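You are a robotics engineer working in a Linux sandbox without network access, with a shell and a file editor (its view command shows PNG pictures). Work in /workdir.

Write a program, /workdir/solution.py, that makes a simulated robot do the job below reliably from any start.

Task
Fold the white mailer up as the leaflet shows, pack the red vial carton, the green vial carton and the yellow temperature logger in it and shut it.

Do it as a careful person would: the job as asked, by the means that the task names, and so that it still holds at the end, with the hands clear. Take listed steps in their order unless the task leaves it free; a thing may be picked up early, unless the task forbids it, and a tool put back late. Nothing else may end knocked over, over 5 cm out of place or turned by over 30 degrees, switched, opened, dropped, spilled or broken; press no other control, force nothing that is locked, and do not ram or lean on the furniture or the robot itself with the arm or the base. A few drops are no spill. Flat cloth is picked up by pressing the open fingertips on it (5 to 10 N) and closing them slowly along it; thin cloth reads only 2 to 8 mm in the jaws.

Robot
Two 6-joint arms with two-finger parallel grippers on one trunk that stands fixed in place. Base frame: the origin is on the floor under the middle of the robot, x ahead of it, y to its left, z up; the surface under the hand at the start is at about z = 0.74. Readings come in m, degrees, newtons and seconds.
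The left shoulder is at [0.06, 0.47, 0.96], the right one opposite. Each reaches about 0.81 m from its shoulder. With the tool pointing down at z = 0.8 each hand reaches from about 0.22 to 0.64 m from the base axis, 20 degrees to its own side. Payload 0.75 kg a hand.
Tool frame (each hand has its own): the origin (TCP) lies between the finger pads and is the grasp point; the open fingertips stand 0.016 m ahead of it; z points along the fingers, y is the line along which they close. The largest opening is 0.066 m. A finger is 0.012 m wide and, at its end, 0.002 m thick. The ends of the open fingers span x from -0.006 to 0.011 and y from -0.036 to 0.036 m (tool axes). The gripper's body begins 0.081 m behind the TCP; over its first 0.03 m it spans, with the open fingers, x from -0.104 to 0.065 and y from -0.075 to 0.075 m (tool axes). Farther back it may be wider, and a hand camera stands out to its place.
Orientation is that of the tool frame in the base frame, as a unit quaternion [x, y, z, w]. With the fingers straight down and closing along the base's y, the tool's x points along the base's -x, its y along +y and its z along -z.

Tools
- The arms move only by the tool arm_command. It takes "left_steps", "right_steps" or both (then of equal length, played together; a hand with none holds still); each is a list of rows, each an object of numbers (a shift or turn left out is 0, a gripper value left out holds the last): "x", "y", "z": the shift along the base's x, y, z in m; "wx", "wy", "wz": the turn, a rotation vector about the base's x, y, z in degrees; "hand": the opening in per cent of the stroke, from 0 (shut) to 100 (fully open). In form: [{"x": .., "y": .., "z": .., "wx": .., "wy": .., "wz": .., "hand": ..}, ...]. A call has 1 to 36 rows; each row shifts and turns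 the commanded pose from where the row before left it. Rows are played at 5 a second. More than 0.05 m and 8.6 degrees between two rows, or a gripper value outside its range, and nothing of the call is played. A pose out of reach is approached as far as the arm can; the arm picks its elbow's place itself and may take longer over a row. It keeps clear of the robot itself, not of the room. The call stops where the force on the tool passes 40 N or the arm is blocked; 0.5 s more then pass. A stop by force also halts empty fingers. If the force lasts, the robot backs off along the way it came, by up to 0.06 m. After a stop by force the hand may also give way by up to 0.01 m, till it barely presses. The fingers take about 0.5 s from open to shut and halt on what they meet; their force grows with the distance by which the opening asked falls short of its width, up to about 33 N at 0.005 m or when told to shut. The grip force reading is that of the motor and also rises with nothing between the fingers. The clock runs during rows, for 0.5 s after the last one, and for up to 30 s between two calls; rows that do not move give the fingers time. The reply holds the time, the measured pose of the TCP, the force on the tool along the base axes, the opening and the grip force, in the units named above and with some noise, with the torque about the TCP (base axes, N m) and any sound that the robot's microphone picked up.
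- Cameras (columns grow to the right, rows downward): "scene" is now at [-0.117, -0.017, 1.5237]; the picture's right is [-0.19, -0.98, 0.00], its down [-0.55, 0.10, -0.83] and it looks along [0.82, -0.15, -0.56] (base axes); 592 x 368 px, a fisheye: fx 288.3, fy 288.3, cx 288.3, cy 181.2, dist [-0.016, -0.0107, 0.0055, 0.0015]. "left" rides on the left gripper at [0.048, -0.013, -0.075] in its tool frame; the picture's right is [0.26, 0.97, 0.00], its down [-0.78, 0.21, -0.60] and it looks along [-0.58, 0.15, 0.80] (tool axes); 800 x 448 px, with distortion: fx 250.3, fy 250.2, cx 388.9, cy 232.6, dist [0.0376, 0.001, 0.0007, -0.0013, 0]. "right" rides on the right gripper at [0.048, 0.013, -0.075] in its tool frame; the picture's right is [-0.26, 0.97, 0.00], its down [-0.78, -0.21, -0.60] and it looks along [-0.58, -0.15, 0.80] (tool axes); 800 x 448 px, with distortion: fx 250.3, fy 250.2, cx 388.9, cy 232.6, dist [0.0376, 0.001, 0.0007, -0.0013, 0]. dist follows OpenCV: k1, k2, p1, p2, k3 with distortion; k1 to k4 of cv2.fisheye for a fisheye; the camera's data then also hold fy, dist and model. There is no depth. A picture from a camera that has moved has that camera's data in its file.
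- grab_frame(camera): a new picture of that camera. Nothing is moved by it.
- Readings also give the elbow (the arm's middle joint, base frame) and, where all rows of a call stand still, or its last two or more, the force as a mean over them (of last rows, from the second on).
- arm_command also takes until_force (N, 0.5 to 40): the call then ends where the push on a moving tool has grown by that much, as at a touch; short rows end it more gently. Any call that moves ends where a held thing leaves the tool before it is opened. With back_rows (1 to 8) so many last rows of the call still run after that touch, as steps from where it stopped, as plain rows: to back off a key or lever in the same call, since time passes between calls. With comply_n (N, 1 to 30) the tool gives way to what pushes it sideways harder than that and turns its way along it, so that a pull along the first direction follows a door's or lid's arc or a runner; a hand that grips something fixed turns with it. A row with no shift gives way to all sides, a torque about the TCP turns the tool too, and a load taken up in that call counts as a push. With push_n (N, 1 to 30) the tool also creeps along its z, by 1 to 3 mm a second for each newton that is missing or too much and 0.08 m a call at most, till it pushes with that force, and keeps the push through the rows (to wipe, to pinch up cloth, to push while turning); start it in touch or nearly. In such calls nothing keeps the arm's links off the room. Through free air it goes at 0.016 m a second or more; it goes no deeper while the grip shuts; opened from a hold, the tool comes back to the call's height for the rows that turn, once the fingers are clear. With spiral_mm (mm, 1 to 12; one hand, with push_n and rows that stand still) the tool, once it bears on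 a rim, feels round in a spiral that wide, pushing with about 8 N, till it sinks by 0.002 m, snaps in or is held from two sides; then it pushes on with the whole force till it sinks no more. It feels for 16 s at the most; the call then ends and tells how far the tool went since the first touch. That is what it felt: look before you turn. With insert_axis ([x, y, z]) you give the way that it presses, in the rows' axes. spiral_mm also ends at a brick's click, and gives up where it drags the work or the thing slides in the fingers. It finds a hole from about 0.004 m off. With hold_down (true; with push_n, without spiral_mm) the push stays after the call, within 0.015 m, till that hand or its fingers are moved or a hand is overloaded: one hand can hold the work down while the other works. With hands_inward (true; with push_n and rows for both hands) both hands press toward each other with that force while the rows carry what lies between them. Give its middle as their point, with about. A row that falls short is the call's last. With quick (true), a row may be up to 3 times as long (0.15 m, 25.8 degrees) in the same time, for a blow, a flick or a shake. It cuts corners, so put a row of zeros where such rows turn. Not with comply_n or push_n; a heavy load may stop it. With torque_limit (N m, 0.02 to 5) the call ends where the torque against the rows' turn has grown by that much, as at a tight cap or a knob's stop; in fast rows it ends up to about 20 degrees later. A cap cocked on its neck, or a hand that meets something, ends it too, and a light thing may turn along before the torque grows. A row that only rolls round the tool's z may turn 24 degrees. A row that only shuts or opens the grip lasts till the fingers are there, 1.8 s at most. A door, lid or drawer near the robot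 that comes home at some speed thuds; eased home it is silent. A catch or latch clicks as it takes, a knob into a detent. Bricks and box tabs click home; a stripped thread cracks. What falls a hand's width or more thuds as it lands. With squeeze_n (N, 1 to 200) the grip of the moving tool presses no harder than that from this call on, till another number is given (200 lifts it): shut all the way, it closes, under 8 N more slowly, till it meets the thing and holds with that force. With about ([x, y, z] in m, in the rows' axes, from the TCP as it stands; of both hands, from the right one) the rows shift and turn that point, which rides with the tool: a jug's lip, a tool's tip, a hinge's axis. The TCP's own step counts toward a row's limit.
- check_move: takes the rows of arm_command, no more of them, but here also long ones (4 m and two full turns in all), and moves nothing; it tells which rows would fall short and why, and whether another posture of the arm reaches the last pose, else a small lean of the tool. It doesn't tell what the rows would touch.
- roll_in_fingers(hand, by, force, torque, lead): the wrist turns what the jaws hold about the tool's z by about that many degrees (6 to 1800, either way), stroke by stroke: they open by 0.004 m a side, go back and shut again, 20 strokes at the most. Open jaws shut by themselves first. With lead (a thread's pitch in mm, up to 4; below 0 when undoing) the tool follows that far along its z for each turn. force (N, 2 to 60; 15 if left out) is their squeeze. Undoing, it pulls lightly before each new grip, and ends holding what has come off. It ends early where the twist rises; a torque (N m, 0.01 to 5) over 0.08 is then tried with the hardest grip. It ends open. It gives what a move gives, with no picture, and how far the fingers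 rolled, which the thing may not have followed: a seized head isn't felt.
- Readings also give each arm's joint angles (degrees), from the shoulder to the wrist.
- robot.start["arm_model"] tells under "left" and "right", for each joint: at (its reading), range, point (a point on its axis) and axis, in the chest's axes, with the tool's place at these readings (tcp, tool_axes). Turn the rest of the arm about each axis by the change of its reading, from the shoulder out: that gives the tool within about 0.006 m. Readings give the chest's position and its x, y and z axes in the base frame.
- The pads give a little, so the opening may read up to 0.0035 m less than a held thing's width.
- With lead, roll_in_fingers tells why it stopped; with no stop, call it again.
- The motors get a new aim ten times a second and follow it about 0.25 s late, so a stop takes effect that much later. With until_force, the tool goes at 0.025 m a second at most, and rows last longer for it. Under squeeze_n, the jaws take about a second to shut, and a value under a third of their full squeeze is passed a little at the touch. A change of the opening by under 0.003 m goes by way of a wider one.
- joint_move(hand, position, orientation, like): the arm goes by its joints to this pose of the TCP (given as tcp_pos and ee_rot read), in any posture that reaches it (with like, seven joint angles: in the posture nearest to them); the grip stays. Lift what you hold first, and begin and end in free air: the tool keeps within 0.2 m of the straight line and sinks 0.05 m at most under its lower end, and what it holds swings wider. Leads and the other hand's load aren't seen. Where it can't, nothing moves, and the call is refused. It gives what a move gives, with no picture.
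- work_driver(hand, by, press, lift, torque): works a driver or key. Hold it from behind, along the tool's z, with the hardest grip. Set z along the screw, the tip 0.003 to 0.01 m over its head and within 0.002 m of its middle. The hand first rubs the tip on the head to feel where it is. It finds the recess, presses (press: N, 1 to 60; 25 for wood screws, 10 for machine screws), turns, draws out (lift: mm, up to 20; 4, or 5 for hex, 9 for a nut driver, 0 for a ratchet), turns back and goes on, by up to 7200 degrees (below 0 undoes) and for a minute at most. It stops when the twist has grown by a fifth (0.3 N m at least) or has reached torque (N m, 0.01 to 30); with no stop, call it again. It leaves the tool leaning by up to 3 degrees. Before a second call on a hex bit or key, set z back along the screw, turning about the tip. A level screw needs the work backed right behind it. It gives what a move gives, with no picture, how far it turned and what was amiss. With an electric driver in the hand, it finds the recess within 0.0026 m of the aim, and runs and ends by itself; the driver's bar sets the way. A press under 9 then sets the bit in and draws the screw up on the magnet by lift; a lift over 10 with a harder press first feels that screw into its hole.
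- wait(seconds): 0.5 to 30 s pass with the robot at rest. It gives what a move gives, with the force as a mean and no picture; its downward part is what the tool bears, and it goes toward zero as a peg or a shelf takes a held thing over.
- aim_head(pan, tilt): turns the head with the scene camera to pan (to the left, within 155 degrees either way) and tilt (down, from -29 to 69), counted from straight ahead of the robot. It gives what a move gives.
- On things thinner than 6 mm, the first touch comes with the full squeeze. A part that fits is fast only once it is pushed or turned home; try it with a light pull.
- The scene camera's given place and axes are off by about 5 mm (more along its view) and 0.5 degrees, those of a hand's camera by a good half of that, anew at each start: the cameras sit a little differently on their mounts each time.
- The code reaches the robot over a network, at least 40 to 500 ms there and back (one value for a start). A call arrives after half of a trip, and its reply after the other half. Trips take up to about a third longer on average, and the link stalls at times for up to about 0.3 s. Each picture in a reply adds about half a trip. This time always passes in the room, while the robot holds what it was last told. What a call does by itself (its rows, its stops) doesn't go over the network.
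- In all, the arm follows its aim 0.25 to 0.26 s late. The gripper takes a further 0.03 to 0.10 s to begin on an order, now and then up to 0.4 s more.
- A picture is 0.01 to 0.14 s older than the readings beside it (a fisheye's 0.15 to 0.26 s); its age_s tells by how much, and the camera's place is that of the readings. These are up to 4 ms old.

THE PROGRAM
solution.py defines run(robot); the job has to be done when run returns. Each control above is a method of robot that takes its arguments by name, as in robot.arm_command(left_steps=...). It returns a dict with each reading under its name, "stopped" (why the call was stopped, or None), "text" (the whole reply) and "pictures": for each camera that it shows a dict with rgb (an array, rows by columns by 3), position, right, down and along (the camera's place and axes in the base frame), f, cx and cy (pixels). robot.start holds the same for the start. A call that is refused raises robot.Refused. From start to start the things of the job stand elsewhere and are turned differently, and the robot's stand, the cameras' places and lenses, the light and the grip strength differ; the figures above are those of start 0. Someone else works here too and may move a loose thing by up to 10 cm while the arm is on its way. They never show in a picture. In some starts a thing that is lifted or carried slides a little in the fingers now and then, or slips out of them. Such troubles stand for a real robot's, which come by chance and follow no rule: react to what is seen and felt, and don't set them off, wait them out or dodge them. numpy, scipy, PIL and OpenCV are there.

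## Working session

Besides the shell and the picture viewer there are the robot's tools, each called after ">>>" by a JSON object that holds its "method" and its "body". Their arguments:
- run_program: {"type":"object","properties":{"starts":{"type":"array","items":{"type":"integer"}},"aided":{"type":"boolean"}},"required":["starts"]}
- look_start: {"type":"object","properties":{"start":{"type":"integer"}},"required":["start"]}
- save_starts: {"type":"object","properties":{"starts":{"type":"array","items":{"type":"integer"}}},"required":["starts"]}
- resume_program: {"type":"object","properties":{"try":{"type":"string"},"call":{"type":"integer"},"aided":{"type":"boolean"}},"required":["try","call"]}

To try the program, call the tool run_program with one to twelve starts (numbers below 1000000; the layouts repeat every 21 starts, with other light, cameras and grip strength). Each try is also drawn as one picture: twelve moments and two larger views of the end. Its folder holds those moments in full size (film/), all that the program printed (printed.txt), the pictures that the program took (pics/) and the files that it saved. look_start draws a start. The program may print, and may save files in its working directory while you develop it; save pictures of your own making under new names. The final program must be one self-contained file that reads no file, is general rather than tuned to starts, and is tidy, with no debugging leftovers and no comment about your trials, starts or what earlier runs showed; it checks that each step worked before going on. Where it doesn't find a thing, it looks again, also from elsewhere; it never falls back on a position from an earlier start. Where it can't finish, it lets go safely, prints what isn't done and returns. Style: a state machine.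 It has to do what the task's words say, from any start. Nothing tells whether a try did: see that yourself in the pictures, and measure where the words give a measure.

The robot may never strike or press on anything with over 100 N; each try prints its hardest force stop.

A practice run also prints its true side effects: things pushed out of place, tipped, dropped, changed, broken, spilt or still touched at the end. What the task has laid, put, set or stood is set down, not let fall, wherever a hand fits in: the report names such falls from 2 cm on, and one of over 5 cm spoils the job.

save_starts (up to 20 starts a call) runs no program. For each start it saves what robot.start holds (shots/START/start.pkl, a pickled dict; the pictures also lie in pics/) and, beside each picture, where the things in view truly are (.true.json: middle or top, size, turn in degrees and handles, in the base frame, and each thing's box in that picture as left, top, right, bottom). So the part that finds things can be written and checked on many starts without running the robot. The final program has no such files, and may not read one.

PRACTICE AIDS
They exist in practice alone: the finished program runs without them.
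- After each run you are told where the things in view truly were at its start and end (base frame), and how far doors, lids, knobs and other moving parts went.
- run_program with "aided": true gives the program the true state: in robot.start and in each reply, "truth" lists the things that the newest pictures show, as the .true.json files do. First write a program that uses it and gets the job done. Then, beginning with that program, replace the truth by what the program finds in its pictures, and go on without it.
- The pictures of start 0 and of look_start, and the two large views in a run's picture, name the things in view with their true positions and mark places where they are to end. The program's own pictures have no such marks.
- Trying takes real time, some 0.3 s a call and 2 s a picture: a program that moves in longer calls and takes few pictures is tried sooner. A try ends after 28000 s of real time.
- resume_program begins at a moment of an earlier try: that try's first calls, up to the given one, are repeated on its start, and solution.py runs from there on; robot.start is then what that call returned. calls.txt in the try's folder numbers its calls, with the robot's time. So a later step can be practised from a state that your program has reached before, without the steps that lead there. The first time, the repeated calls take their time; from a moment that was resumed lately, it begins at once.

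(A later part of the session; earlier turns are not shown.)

View /workdir/v/a.png

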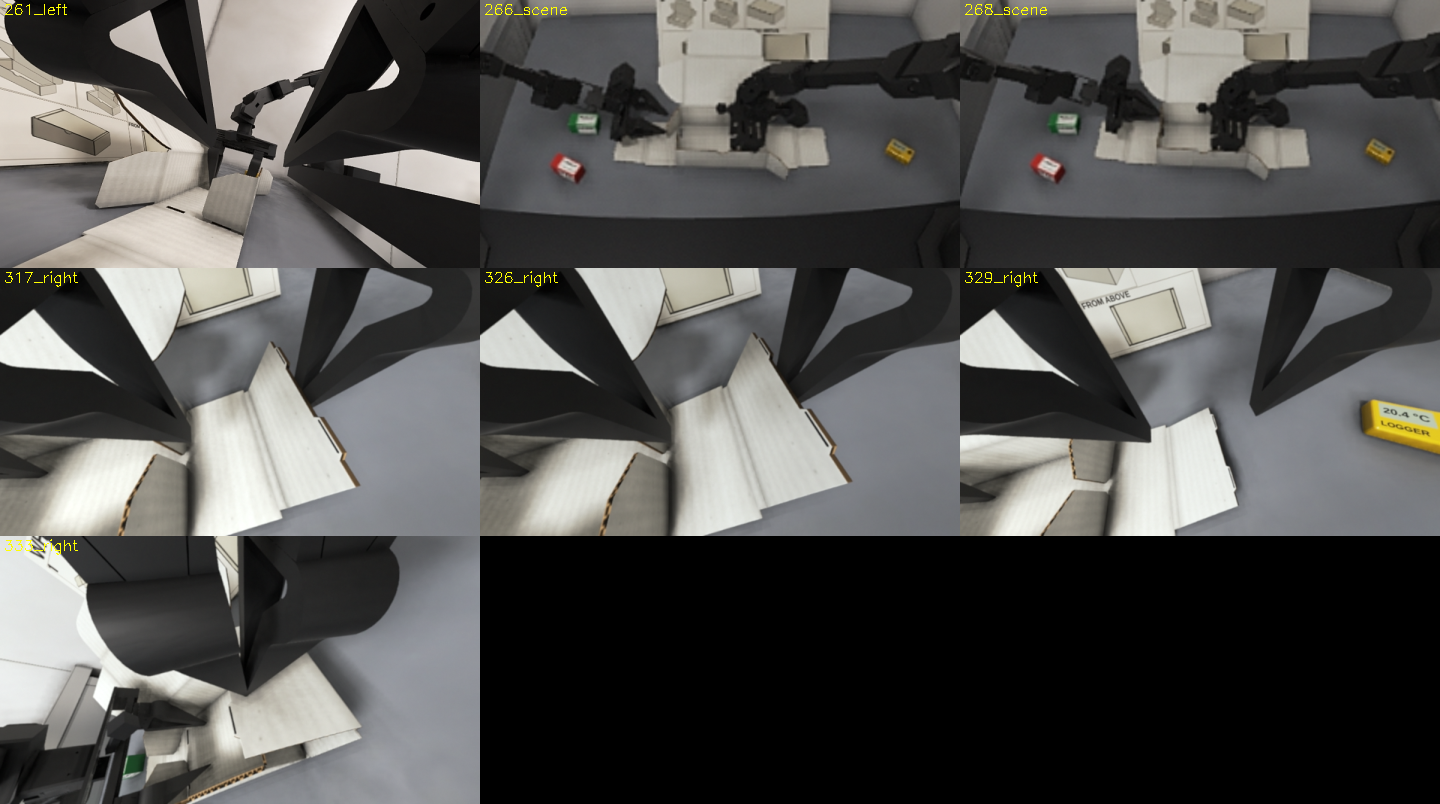

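```bash
cd /workdir && wc -l dev/*.py tools/*.py && cat dev/job.py
```

```text
   37 dev/calib.py
   68 dev/debug.py
   14 dev/e1.py
    9 dev/e2.py
   25 dev/e3.py
   23 dev/e4.py
   19 dev/e5.py
  266 dev/job.py
  121 dev/job0.py
  107 dev/kin.py
   45 dev/lib0.py
  112 dev/model.py
  365 dev/rig.py
  159 dev/view.py
    7 tools/ang.py
    7 tools/build.py
   37 tools/cal.py
    3 tools/common.py
   17 tools/fric.py
   88 tools/geo.py
   13 tools/grip.py
   17 tools/mont.py
   22 tools/ov.py
   18 tools/parts.py
   26 tools/rect.py
   15 tools/summ.py
   16 tools/t1.py
    4 tools/t2.py
    8 tools/t3.py
    9 tools/t4.py
   12 tools/t5.py
    9 tools/t6.py
    8 tools/t7.py
    5 tools/t8.py
   18 tools/takes.py
   31 tools/tips.py
   64 tools/vis0.py
 1824 total


# ---------------------------------------------------------------- handling the card

UP = np.array([0, 0, 1.0])


def hold(rig, hand, p, along, closing, camera, width=0.05, force=10):
    """Presses the card down with both fingertips."""
    at = lambda z: rig.box @ pose(mm(*p, z), along, closing, camera)
    off = at(40) @ shift(0, 0, -0.05)
    rig.travel(hand, [off, at(40), at(5)], width)
    rig.move({hand: [at(40), at(5.5)]}, speed=0.08, settle=1)
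    rig.move({hand: at(5)}, speed=0.001, push={hand: (0, 0, -force)})


def let_go(rig, hand, away):
    rig.move({hand: hand.aimed})
    lifted = shift(0, 0, 0.008) @ hand.aimed
    rig.move({hand: [lifted, frame(rig.box[:3, :3] @ away) @ lifted]}, speed=0.1)


def pop(rig, hand, hinge, out, length, lean=0.15, force=7, top=45, rows=2, camera=(-1, 0, 0)):
    """Lifts a flat flap by the friction of one pad on its edge. hinge: a point of the crease; out: toward the edge."""
    box, out = rig.box, np.array(out, float)

    def at(degrees, r):
        a = np.radians(degrees)
        return box @ pose(hinge + r * (np.cos(a) * out + np.sin(a) * UP), -lean * out - UP, UP - out, camera, STROKE)

    def load(degrees):
        a = np.radians(degrees)
        ray, tangent = np.cos(a) * out + np.sin(a) * UP, np.cos(a) * UP - np.sin(a) * out
        return box[:3, :3] @ (1.5 * min(1, degrees / 10) * tangent - force * ray)

    above, end = shift(0, 0, 0.09) @ at(0, length + 0.02), at(top + 10, length - 0.01)
    rig.travel(hand, [above, at(0, length), end], STROKE)
    down = -1.5 * UP
    for turn_ in range(2):
        rig.move({hand: shift(0, 0, 0.012) @ at(0, length + 0.008)})
        rig.move({hand: at(0, length + 0.006)}, speed=0.04, settle=2)
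        rig.follow(hand, [(at(0, length + 0.002), down), (at(0, length - 0.002), down),
                          (at(0, length - 0.002), load(0) / 2 + down), (at(0, length - 0.002), load(0))])
        steps = [(at(t * top, length - 0.002 - t * 0.003), load(t * top)) for t in np.arange(1, rows + 1) / rows]
        rig.follow(hand, steps + [(end, load(top) / 2), (end, (0, 0, 0))])
        report(rig, 'top', hand, hand)
        rig.move({hand: at(25, length + 0.015)}, speed=0.07)
    rig.move({hand: above})


def hold_level(rig, hand, p, along, width=0.04, force=10, camera=UP):
    hold(rig, hand, p, along, cross(along, UP), camera, width, force)


def crease_wall(rig, wall, hand, helper):
    """Pinches the raised ear of the front or back wall, lays the wall over on the floor by it and stands it up."""
    s, f, box = hand.sign, 1 if wall == 'back' else -1, rig.box
    along, u = unit((0, -s * 0.72, -0.69)), f * 103

    def at(degrees):
        panel = folded(wall, {wall: degrees})
        normal = unit(cross(panel[:3, 0], along))
        return box @ aim(apply(panel, mm(u, s * 90, 1.5)) + 0.009 * cross(panel[:3, 0], normal), along, normal)

    def under(v, z, width, u=f * 88):
        return box @ frame(mm(u, s * v, z) + width / 2 * unit((0, -s * 0.69, 0.72)), (inv(box) @ at(0))[:3, :3])

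    arc = [at(a) for a in range(0, 181, 10)]
    entry = [under(190, 80, STROKE), under(158, 12, STROKE), under(150, 5, STROKE)]
    away = arc[9] @ shift(0, 0, -0.12)
    rig.travel(hand, entry + arc + arc[:8:-1] + [away], STROKE)
    rig.move({hand: entry[1:]}, speed=0.08, settle=1)
    rig.move({hand: [under(130, 5, STROKE), under(120, 12, STROKE)]}, speed=0.04)
    rig.move({hand: under(104, 4, 0.028, u)}, speed=0.02, opening={hand: 0.028})
    rig.move({hand: arc[0]}, speed=0.008, opening={hand: 0.006})
    rig.grip({hand: 0}); report(rig, f'pinched {hand.width} {np.degrees(hand.q)}', hand, hand)
    let_go(rig, helper, mm(0, -s * 60, 40))
    hold_level(rig, helper, (f * -10, -s * 150), (-0.3, s * 0.55, -0.78), width=0.03)

    def load(degrees):
        return -UP * np.interp(degrees, (0, 60, 120, 170), (0, 0, 4, 12))

    rig.follow(hand, [(at(a), load(a)) for a in range(6, 151, 6)]); report(rig, f'laid w {hand.width}', hand, None)
    rig.angles[wall] = 142
    let_go(rig, helper, mm(0, -s * 20, 90)); sync(rig)
    press_wall(rig, wall, helper, hand)


def press_wall(rig, wall, hand, holder):
    """Presses a wall that the other hand has laid over down toward the floor, and lets it rise."""
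    s, f, box = hand.sign, 1 if wall == 'back' else -1, rig.box
    along = (-0.3 * (wall == 'back'), -s * 0.15, -1)

    def on(degrees, off=0):
        return box @ pose(apply(folded(wall, {wall: degrees}), mm(f * 108, s * 15, -off)), along, (0, 1, 0), (-f, 0, 0))

    away = frame(box[:3, :3] @ mm(f * 45, 0, 20)) @ on(100)
    rig.travel(hand, [shift(0, 0, 0.06) @ on(142), on(142), on(165), on(100), away], 0.02)
    rig.move({hand: on(142, 5)}, speed=0.06)
    rig.follow(hand, [(on(144), -4 * UP), (on(148), -10 * UP)]); report(rig, f'press', hand, None)
    rig.move({holder: holder.tip})
    rig.grip({holder: 0.02})
    rig.move({holder: holder.aimed @ shift(0, 0, -0.1)}); report(rig, f'off', hand, holder)
    for a, force in ((153, 14), (157, 17), (160, 19)):
        rig.follow(hand, [(on(a), -force * UP)] * 2); report(rig, f'press {a}', hand, holder)
    rig.follow(hand, [(on(a), -max(0, a - 135) / 3 * UP) for a in range(155, 99, -8)])
    rig.move({hand: away}, speed=0.06)
    if wall == 'back':
        rig.move({hand: frame(box[:3, :3] @ mm(10, s * 170, 30)) @ away})
    rig.angles[wall] = 92


def pop_ear(rig, wall, hand, helper):
    s, f = hand.sign, 1 if wall == 'back' else -1
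    hold_level(rig, helper, (f * 82, -s * 35), (-0.2, s * 0.3, -1), width=0.03)
    pop(rig, hand, mm(f * 84, s * 90, 0.6), (0, s, 0), 0.049)


EAR = [(190, -52, -52, 110), (160, -52, -52, 50), (112, -52, -52), (124, -20, -20), (126, 12, -12), (111, 34, -12),
       (88, 38, -10), (73, 28, -8), (72, 14, -6), (72, 0, 0), (72, 0, 0), (73, 26, 0), (82, 37, 2), (115, 37, 2),
       (160, 37, -10, 90)]


def ear_keys(box, wall, s, angle):
    """Keys for folding an ear: the outer finger stays outside the wall while the inner one goes round the crease."""
    return [wall_key(box, wall, s, angle, *key) for key in EAR]


def fold_ear(rig, wall, hand, angle):
    keys = ear_keys(rig.box, wall, hand.sign, angle)
    rig.travel(hand, [key[0] for key in keys], 0)
    rig.stroke(hand, keys[1:3], speed=0.08)
    rig.stroke(hand, keys[3:6]); report(rig, 'half', hand, None)
    rig.stroke(hand, keys[6:11]); report(rig, 'flat', hand, None)
    rig.stroke(hand, keys[11:], speed=0.07); report(rig, 'off', hand, hand)


def stand_inside(rig, hand, v=38):
    """Holds the floor down, with the backs of the fingers as stops for the front and back walls."""
    hold(rig, hand, (0, hand.sign * v), (0, -hand.sign * 0.25, -1), (1, 0, 0), UP, 0.03, 4)
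    rig.grip({hand: 0.051})
    rig.move({hand: shift(0, 0, -0.0005) @ hand.aimed}, speed=0.001, push={hand: -13 * UP})


def slide(rig, goal, v):
    """Presses both hands on the side flaps and slides the mailer to a goal."""
    both = list(rig.hands.values())

    def at(hand, box, z):
        return pose(apply(box, mm(-25, hand.sign * v, z)), (-0.1, -0.7 * hand.sign, -1), (0, 1, 0))

    for hand in both:
        rig.travel(hand, [at(hand, rig.box, 80), at(hand, rig.box, 3), at(hand, goal, 3)], 0)
    rig.move({h: at(h, rig.box, 5) for h in both}, speed=0.07, settle=1)
    rig.move({h: at(h, rig.box, 4) for h in both}, speed=0.003, push={h: -7 * UP for h in both})
    push = {h: 2.5 * unit((at(h, goal, 0) - at(h, rig.box, 0))[:3, 3] + 1e-6) - 7 * UP for h in both}
    rig.move({h: at(h, goal, 4) for h in both}, speed=0.04, push=push)
    rig.move({h: shift(0, 0, 0.003) @ h.tip for h in both})
    rig.move({h: at(h, goal, 80) for h in both}, speed=0.1)
    rig.box = goal


def side_key(box, s, v, z, lean, width, toward=0.0, push=(0, 0, 0)):
    """The outer fingertip at (v, z), the hand leaning outward."""
    c, n = np.cos(np.radians(lean)), np.sin(np.radians(lean))
    return (box @ pose(mm(0, s * v, z), (toward, -s * n, -c), (0, -s * c, n), span=width / 1000), width / 1000,
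            box[:3, :3] @ push)


SWEEP = [(262, 70, 48, 0), (236, 22, 48, 0), (185, 28, 50, 0), (160, 52, 50, 0), (128, 75, 45, 0), (97, 82, 42, 0)]
ROLL = [(30, 12, 42), (60, 17, 42), (90, 23, 38), (120, 32, 27), (145, 40, 14)]
SHUT = [(98, 26, -4, 32), (98, 17, -4, 24), (97.5, 18, -4, 12), (92, 18, -4, 0)]


def roll_side(rig, hand):
    s = hand.sign
    pop(rig, hand, mm(0, s * 163.1, 0.6), (0, s, 0), 0.061, force=8, top=60, rows=3)
    sync(rig, hand)
    sweep, shut = ([side_key(rig.box, s, *key) for key in keys] for keys in (SWEEP, SHUT))
    roll = [roll_key(rig.box, s, *key) for key in ROLL]
    rig.travel(hand, [key[0] for key in sweep + roll + shut], 0)
    rig.stroke(hand, sweep[1:], speed=0.06); report(rig, 'up', hand, hand)
    for _ in range(3):
        rig.stroke(hand, roll + shut)
        rig.grip({hand: 0}); report(rig, f'shut {hand.width}', hand, hand)
        rig.heard = ''
        rig.grip({hand: 0}, squeeze_n=12)
        for z, force in ((15, 5), (13, 8), (12, 10)):
            rig.follow(hand, [(side_key(rig.box, s, 92, z, -4, 0)[0], -force * UP)] * 2)
            if 'click' in rig.heard:
                break
        rig.move({hand: shift(0, 0, 0.004) @ hand.tip})
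        report(rig, f'slid {hand.width}', hand, hand)
        rig.grip({hand: 0.024}, squeeze_n=200)
        if 'click' in rig.heard:
            break
        roll = roll[2:]
        rig.stroke(hand, shut[:1] + roll[::-1], speed=0.06)
    rig.move({hand: side_key(rig.box, s, 102, 100, 0, 24)[0]})


def press_ridge(rig, hand):
    at = lambda z: rig.box @ pose(mm(0, hand.sign * 90, z), (0, -hand.sign * 0.15, -1), (1, 0, 0), UP)
    rig.travel(hand, [at(100), at(65)], 0.03)
    rig.move({hand: at(69)}, speed=0.06, settle=1)
    rig.move({hand: at(66)}, speed=0.005, push={hand: -18 * UP}); report(rig, 'ridge', hand, hand)
    rig.move({hand: hand.aimed})
    rig.move({hand: at(100)})


def wall_key(box, wall, s, angle, v, inner, outer, h=28):
    """A key for jaws that reach along a wall from its side, their pads so far inside and outside of it."""
    f = 1 if wall == 'back' else -1
    p = mm(f * (54 + h), s * v, 1.5 + (inner + outer) / 2)
    tip = box @ folded(wall, {wall: angle}) @ pose(p, (-f * 0.44, -s * 0.9, 0), UP, camera=(-f, 0, 0))
    return tip, (inner - outer) / 1000, (0, 0, 0)


def wing_grip(box, s, wall, lid, flip=0):
    """Fingertips on a wing of the lid, just outside its crease."""
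    panel, along = folded('lid', {'back': wall, 'lid': lid}), unit((0, -s * 0.9, -0.43))
    normal = unit(cross(panel[:3, 0], along))
    p = apply(panel, mm(170, s * 82, 1.5)) + 0.008 * cross(panel[:3, 0], normal)
    return box @ aim(p, along, normal) @ turn((0, 0, 1), flip)


def hold_floor(rig, hand, u, v, force=14, width=0.05):
    hold(rig, hand, (u, v), (0.3, 0, -1), (0, 1, 0), (1, 0, 0), width, force)


def bend_lid(rig, hand, helper):
    """Bends the lid back, out of the way, by one of its wings."""
    hold(rig, helper, (-40, hand.sign * 30), (0.15, hand.sign * 0.1, -1), (1, 0, 0), UP, 0, 14); sync(rig, hand)
    arc = [wing_grip(rig.box, hand.sign, 94, lid, FLIP) for lid in range(0, -104, -5)]
    back = shift(0, 0, -0.085)
    rig.travel(hand, [arc[0] @ back] + arc + [arc[10] @ back], 0.04)
    rig.move({hand: arc[0]}, speed=0.06, settle=1)
    rig.grip({hand: 0}); report(rig, f'pinched {hand.width}', hand, hand)
    rig.move({hand: arc[1:]}, speed=0.05); report(rig, f'bent {hand.width}', hand, hand)
    rig.move({hand: arc[:9:-1]}, speed=0.06); report(rig, f'back {hand.width}', hand, hand)
    rig.angles['lid'] = -50
    rig.grip({hand: 0.04})
    rig.move({hand: arc[10] @ back})
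    let_go(rig, helper, mm(-10, 0, 90))
FLIP = 0


def roll_key(box, s, angle, r, lean, outer=95.5):
    """The outer fingertip at the side wall, the inner one on the rolled part, r from its crease."""
    half, a, b = np.radians([angle / 2, angle, lean])
    v = 93.2 - 6.8 * np.sin(half) - r * np.sin(a) + 2.5 * np.cos(a)
    z = 64.6 + 6.8 * np.cos(half) + r * np.cos(a) + 2.5 * np.sin(a)
    width = (outer - v) / np.cos(b)
    return side_key(box, s, outer, z - width * np.sin(b), lean, width)


def leave_inside(rig, hand, goal=None):
    """Ends the hold on the floor, after sliding the mailer to a goal if there is one."""
    if goal is not None:
        there = goal @ inv(rig.box) @ hand.aimed
        rig.move({hand: hand.aimed}, push={hand: -7 * UP})
        rig.move({hand: there}, speed=0.04, push={hand: 2.5 * unit((there - hand.aimed)[:3, 3] + 1e-6) - 7 * UP})
        rig.box = goal
    rig.move({hand: hand.aimed})
    rig.grip({hand: 0.03})
    let_go(rig, hand, mm(0, hand.sign * 25, 110))
```

```bash
cd /workdir && cat dev/job0.py dev/e4.py dev/debug.py
```

```text
def mm(*p):
    return np.array(p, float) / 1000


def pose(p, along, closing, camera=(-1, 0, 0.3), span=0.0):
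    """Fingertip pose with the camera on the side nearest to a direction.

    With span (the jaws' opening), p is the end of one pad and the other lies that far along closing."""
    T = aim(p, along, closing) @ shift(0, span / 2, 0)
    return T if T[:3, 0] @ camera > 0 else T @ turn((0, 0, 1), 180)


def park(hand):
    return aim((0.33, hand.sign * 0.36, 1.02), (0, 0, -1), (0, 1, 0))

def survey(rig):
    for hand in rig.hands.values():
        rig.jump(hand, hand.joints_for(park(hand), hand.q)[0])
    rig.take(rig.robot.aim_head(pan=0, tilt=48))
    box = find_blank(rig.look())
    print('blank', box[:3, 3] * 1e3, yaw_of(box))
    seen = []
    for hand in rig.hands.values():
        s = hand.sign
        c = box[:3, 3]
        for k, (p, lean, roll) in enumerate((((0.02, 0.10, 0.15), (-0.35, -0.35), 0), ((0.0, 0.10, 0.10), (0, -0.35), 70), ((0.0, 0.06, 0.08), (0, -0.8), 0))):
            along = (lean[0], s * lean[1], -1)
            rig.move({hand: aim(c + np.array(p) * (1, s, 1), along, (0, 1, 0)) @ turn((0, 0, 1), s * roll)}, speed=0.2, spin=38)
            view = rig.look(hand)
            if k == 0:
                hand.mount_read = inv(hand.tcp) @ view.reported
                hand.mount, _, n = fit_mount(view, hand.mount_read, hand.width)
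                view.pose = hand.camera(view.q)
            fit = sight_blank(view, box)
            if fit:
                seen.append((view, *fit))
                box, rms = calibrate(list(rig.hands.values()), seen, box)
            print(hand.side, fit is not None, rms, box[:3, 3] * 1e3, yaw_of(box))
        rig.move({hand: aim(c + (0, s * 0.22, 0.14), (0, -s * 0.5, -1), (0, 1, 0))}, speed=0.2)
    rig.box = box

def true_box(rig):
    """dev only: box pose from the truth of the last picture."""
    T = {t['name'].replace('white mailer ', ''): t for t in rig.last_truth}
    ang = {n: t['now'] for n, t in T.items() if 'now' in t}
    ang = {NAMES[n]: a for n, a in ang.items() if n in NAMES}
    A, Bp = [], []
    for n, t in T.items():
        m = 'floor' if n == 'white mailer' else NAMES.get(n)
        known = lambda m: m == 'floor' or (m in ang and known(PANELS[m][0]))
        if m in CENTRES and 'centre' in t and known(m):
            A.append(apply(folded(m, ang), np.r_[CENTRES[m], 0.0015])[:2]); Bp.append(t['centre'][:2])
    M = T.get('white mailer')
    if M:
        for du in (-0.05, 0.05): A.append((du, 0)); Bp.append(apply(on_table(*M['centre'][:2], M['yaw'] + 90), (du, 0, 0))[:2])
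    A, Bp = np.array(A), np.array(Bp)
    a, b = A - A.mean(0), Bp - Bp.mean(0)
    yaw = np.degrees(np.arctan2((a[:, 0] * b[:, 1] - a[:, 1] * b[:, 0]).sum(), (a * b).sum()))
    c = Bp.mean(0) - turn((0, 0, 1), yaw)[:2, :2] @ A.mean(0)
    return on_table(*c, yaw)
NAMES = {'front wall': 'front', 'back wall': 'back', 'lid': 'lid', 'tuck flap': 'tuck'}
CENTRES = {'floor': (0, 0), 'front': (-0.0855, 0), 'back': (0.0855, 0), 'lid': (0.170, 0)}
for s_, n_ in ((1, 'left'), (-1, 'right')):
    NAMES.update({n_ + ' ' + a: n_ + ' ' + b for a, b in (('front ear', 'front ear'), ('back ear', 'back ear'), ('outer wall', 'outer'), ('wall top', 'top'), ('inner wall', 'inner'), ('lid wing', 'wing'))})
    CENTRES.update({n_ + ' outer': (0, s_ * 0.1247), n_ + ' top': (0, s_ * 0.1597), n_ + ' inner': (0, s_ * 0.1935)})
def sync(rig, cam=None):
    rig.look(cam); B = true_box(rig); d = inv(rig.box) @ B
    print(f'   box {B[:2,3]*1e3} {yaw_of(B):.1f} moved {d[:2,3]*1e3} {yaw_of(d):.1f}', angles_now(rig).split('|')[0])
    rig.box = B
    rig.angles = dict(getattr(rig, 'angles', {}), **{NAMES[n]: t['now'] for n, t in TRUTH.items() if 'now' in t and n in NAMES})

def drag(rig, goal):
    """Presses both hands on the blank and slides it to a goal."""
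    both, carry = list(rig.hands.values()), goal @ inv(rig.box)
    x, y = max(rig.box[0, 3], 0.27), rig.box[1, 3]
    at = lambda h, p, z: pose((p[0], p[1], TABLE + z), (0.1, -0.5 * h.sign, -1), (0, 1, 0))
    begin = {h: np.array([x, y + 0.085 * h.sign, TABLE]) for h in both}
    end = {h: apply(carry, begin[h]) for h in both}
    rig.move({h: at(h, begin[h], 0.04) for h in both}, opening={h: 0 for h in both})
    rig.move({h: at(h, begin[h], 0.0045) for h in both}, speed=0.06, settle=1)
    rig.move({h: at(h, begin[h], 0.004) for h in both}, speed=0.003, push={h: (0, 0, -3) for h in both})
    push = {h: 2.5 * unit(end[h] - begin[h] + 1e-6) + (0, 0, -3) for h in both}
    rig.move({h: at(h, end[h], 0.004) for h in both}, speed=0.04, push=push)
    print('short', [(end[h] - h.tip[:3, 3]) * 1e3 for h in both], [h.force for h in both])
    rig.move({h: shift(0, 0, 0.003) @ h.tip for h in both})
    rig.move({h: at(h, end[h], 0.05) for h in both}, speed=0.08)
    rig.box = goal

def hold(rig, hand, p, along, width=0.05, force=9):
    """Presses the card down with both fingertips."""
    at = lambda z: rig.box @ pose(mm(*p, z), along, cross(along, (0, 0, 1)), camera=(0, 0, 1))
    rig.move({hand: at(40)}, opening={hand: width}, speed=0.15, spin=40)
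    rig.move({hand: at(5.5)}, speed=0.06, settle=1)
    rig.move({hand: at(5)}, speed=0.001, push={hand: (0, 0, -force)})

def let_go(rig, hand, up=0.06):
    rig.move({hand: hand.aimed}, push={})
    rig.move({hand: shift(0, 0, up) @ hand.aimed}, speed=0.1)

def lift_edge(rig, hand, hinge, out, length, to=50, force=7, lean=0.3, rows=5, inward=0.0, probe=None):
    """Lifts a flat flap by the friction of one pad on its edge. hinge: a point of the crease; out: toward the edge."""
    B, out, up = rig.box, np.array(out, float), np.array([0, 0, 1.0])
    def at(degrees, r):
        a = np.radians(degrees)
        return B @ pose(hinge + r * (np.cos(a) * out + np.sin(a) * up), -lean * out - up, up - out, span=STROKE)
    def load(degrees):
        a = np.radians(degrees)
        ray, tangent = np.cos(a) * out + np.sin(a) * up, np.cos(a) * up - np.sin(a) * out
        return B[:3, :3] @ (1.5 * min(1, degrees / 10) * tangent - force * ray)
    rig.move({hand: shift(0, 0, 0.02) @ at(0, length + 0.008)}, opening={hand: STROKE}, speed=0.15, spin=40)
    rig.move({hand: at(0, length + 0.006)}, speed=0.04, settle=2)
    steps = [(at(0, length + 0.002), (0, 0, -1.5)), (at(0, length - 0.002), (0, 0, -1.5)), (at(0, length - 0.002), load(0) / 2 + (0, 0, -1)), (at(0, length - 0.002), load(0))]
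    rig.follow(hand, steps)
    print('   load', fing(rig, hand), hand.force, [h.force for h in rig.hands.values() if h is not hand], end='')
    rig.follow(hand, [(at(t * to, length - 0.002 - t * inward), load(t * to)) for t in np.arange(1, rows + 1) / rows])
    print(' top', fing(rig, hand), hand.force, [h.force for h in rig.hands.values() if h is not hand])
    if probe: probe()
    rig.move({hand: frame(B[:3, :3] @ out * 0.035) @ at(to, length)}, speed=0.05)
def fing(rig,h):
    P=[(inv(rig.box)@h.tip@shift(0,s*h.width/2,0))[:3,3]*1e3 for s in(-1,1)]
    return min(P,key=lambda p:p[2])
def run(robot):
  try:
    rig,_=make_rig(robot); L,R=rig.left,rig.right
    stand_inside(rig,R,25); sync(rig)
    fold_ear(rig,'front',L,91); sync(rig,L)
    fold_ear(rig,'back',L,90); sync(rig,L)
    leave_inside(rig,R); rig.park(R)
    stand_inside(rig,L); sync(rig)
    fold_ear(rig,'front',R,91); sync(rig,R)
    fold_ear(rig,'back',R,90); sync(rig,R)
    checkpoint(rig,'ears')
    roll_side(rig,R); sync(rig,R)
    press_ridge(rig,R); sync(rig,R)
    rig.park(R)
    checkpoint(rig,'right')
    leave_inside(rig,L,on_table(0.39,-0.12,-3)); sync(rig); rig.park(L)
    stand_inside(rig,R); sync(rig)
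    checkpoint(rig,'swapped')
    roll_side(rig,L); sync(rig,L)
    press_ridge(rig,L); sync(rig,L)
    rig.park(L); leave_inside(rig,R); rig.park(R); sync(rig)
    checkpoint(rig,'tray')
  finally: debug_save()
import pickle
np.set_printoptions(suppress=True, precision=1, linewidth=200)
LOG = []
TRUTH = {}
def debug_view(rig, view, reply):
    name = view.hand.side if view.hand else 'scene'
    rig.last_truth = reply.get('truth') or []
    for t in reply.get('truth') or []:
        TRUTH[t['name'].replace('white mailer ', '')] = dict(t, time=rig.reply['time'])
    LOG.append(dict(cam=name, pic=reply['pictures'][name], pose=view.pose, truth=reply.get('truth'), time=rig.reply['time'],
                    q={s: h.q for s, h in rig.hands.items()}, lead={s: h.lead for s, h in rig.hands.items()}, tip={s: h.tip for s, h in rig.hands.items()},
                    width={s: h.width for s, h in rig.hands.items()}, box=getattr(rig, 'box', None)))
TAKES = []
def debug_take(rig):
    TAKES.append((rig.robot.n, {s: (h.command, h.q, h.force, np.array(rig.reply[s + '_ft_torque']), h.aimed, h.tip, h.push) for s, h in rig.hands.items()}))
def debug_save():
    pickle.dump(LOG, open('log.pkl', 'wb')); pickle.dump(TAKES, open('takes.pkl', 'wb'))
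import base64
RESUME = None
class Counted:
    def __init__(s, robot, n=0): s._r = robot; s.n = n; s.start = robot.start; s.Refused = robot.Refused
    def __getattr__(s, k):
        f = getattr(s._r, k)
        def g(**kw):
            s.n += 1
            r = f(**kw)
            odd = [l for l in r['text'].split('\n') if not l.startswith(('time:', 'left_', 'right_', 'chest ', 'head pan', 'taken', 'left joints allow', 'right joints allow', 'truth', 'stops so far'))]
            if odd: print(f'<{s.n}>', ' / '.join(odd)[:400])
            return r
        return g
import io, types
class _P(pickle.Pickler):
    def persistent_id(s, o):
        if isinstance(o, type) and o.__module__ == Rig.__module__: return o.__name__
        if isinstance(o, Counted): return 'ROBOT'
    def reducer_override(s, o):
        if isinstance(o, View): return (int, ())
        if type(o).__module__ == Rig.__module__ and not isinstance(o, (type, Counted)): return (object.__new__, (type(o),), o.__dict__)
        return NotImplemented
def checkpoint(rig, name, extra=None):
    rig.reply = {k: v for k, v in rig.reply.items() if k != 'pictures'}
    with open(f'ck_{name}.pkl', 'wb') as f: _P(f).dump((rig.robot.n, rig, extra))
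    print('CHECKPOINT', name, rig.robot.n, 't', rig.reply['time'])
def make_rig(robot):
    c = Counted(robot)
    if RESUME is None:
        return Rig(c), None
    class U(pickle.Unpickler):
        def persistent_load(s, n): return c if n == 'ROBOT' else globals()[n]
    c.n, rig, extra = U(io.BytesIO(base64.b64decode(RESUME))).load()
    for h in rig.hands.values(): h.__dict__.setdefault('opening', h.width)
    return rig, extra
SHOWN = {}
def changed(n, a):
    if abs(SHOWN.get(n, 0) - a) < 1.5: return False
    SHOWN[n] = a; return True
def angles_now(rig, *names):
    T = {t['name'].replace('white mailer ', ''): t for t in rig.last_truth}
    s = ' '.join(f"{n}={t['now']:.0f}" for n, t in T.items() if 'now' in t and changed(n, t['now'])).replace('left ', 'L').replace('right ', 'R').replace(' wall', '').replace('lid wing', 'wing')
    m = T.get('white mailer')
    return s + (f" | box {m['centre'][0]*1e3:.0f} {m['centre'][1]*1e3:.0f} {m['centre'][2]*1e3-741:.0f} {m['yaw']+90:.0f} t{m['tilt']}" if m else '')
I = lambda v: ','.join(f'{x:.0f}' for x in v)
def report(rig, tag, hand=None, cam='none'):
    if cam != 'none': rig.look(cam)
    else: rig.last_truth = rig.reply.get('truth') or []
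    extra = ''
    if hand: extra = f"off {I((inv(rig.box) @ hand.tip - inv(rig.box) @ hand.aimed)[:3, 3] * 1e3)} F {I(hand.force)}"
    print(f"[{rig.robot.n}] {tag}", extra, angles_now(rig))
```

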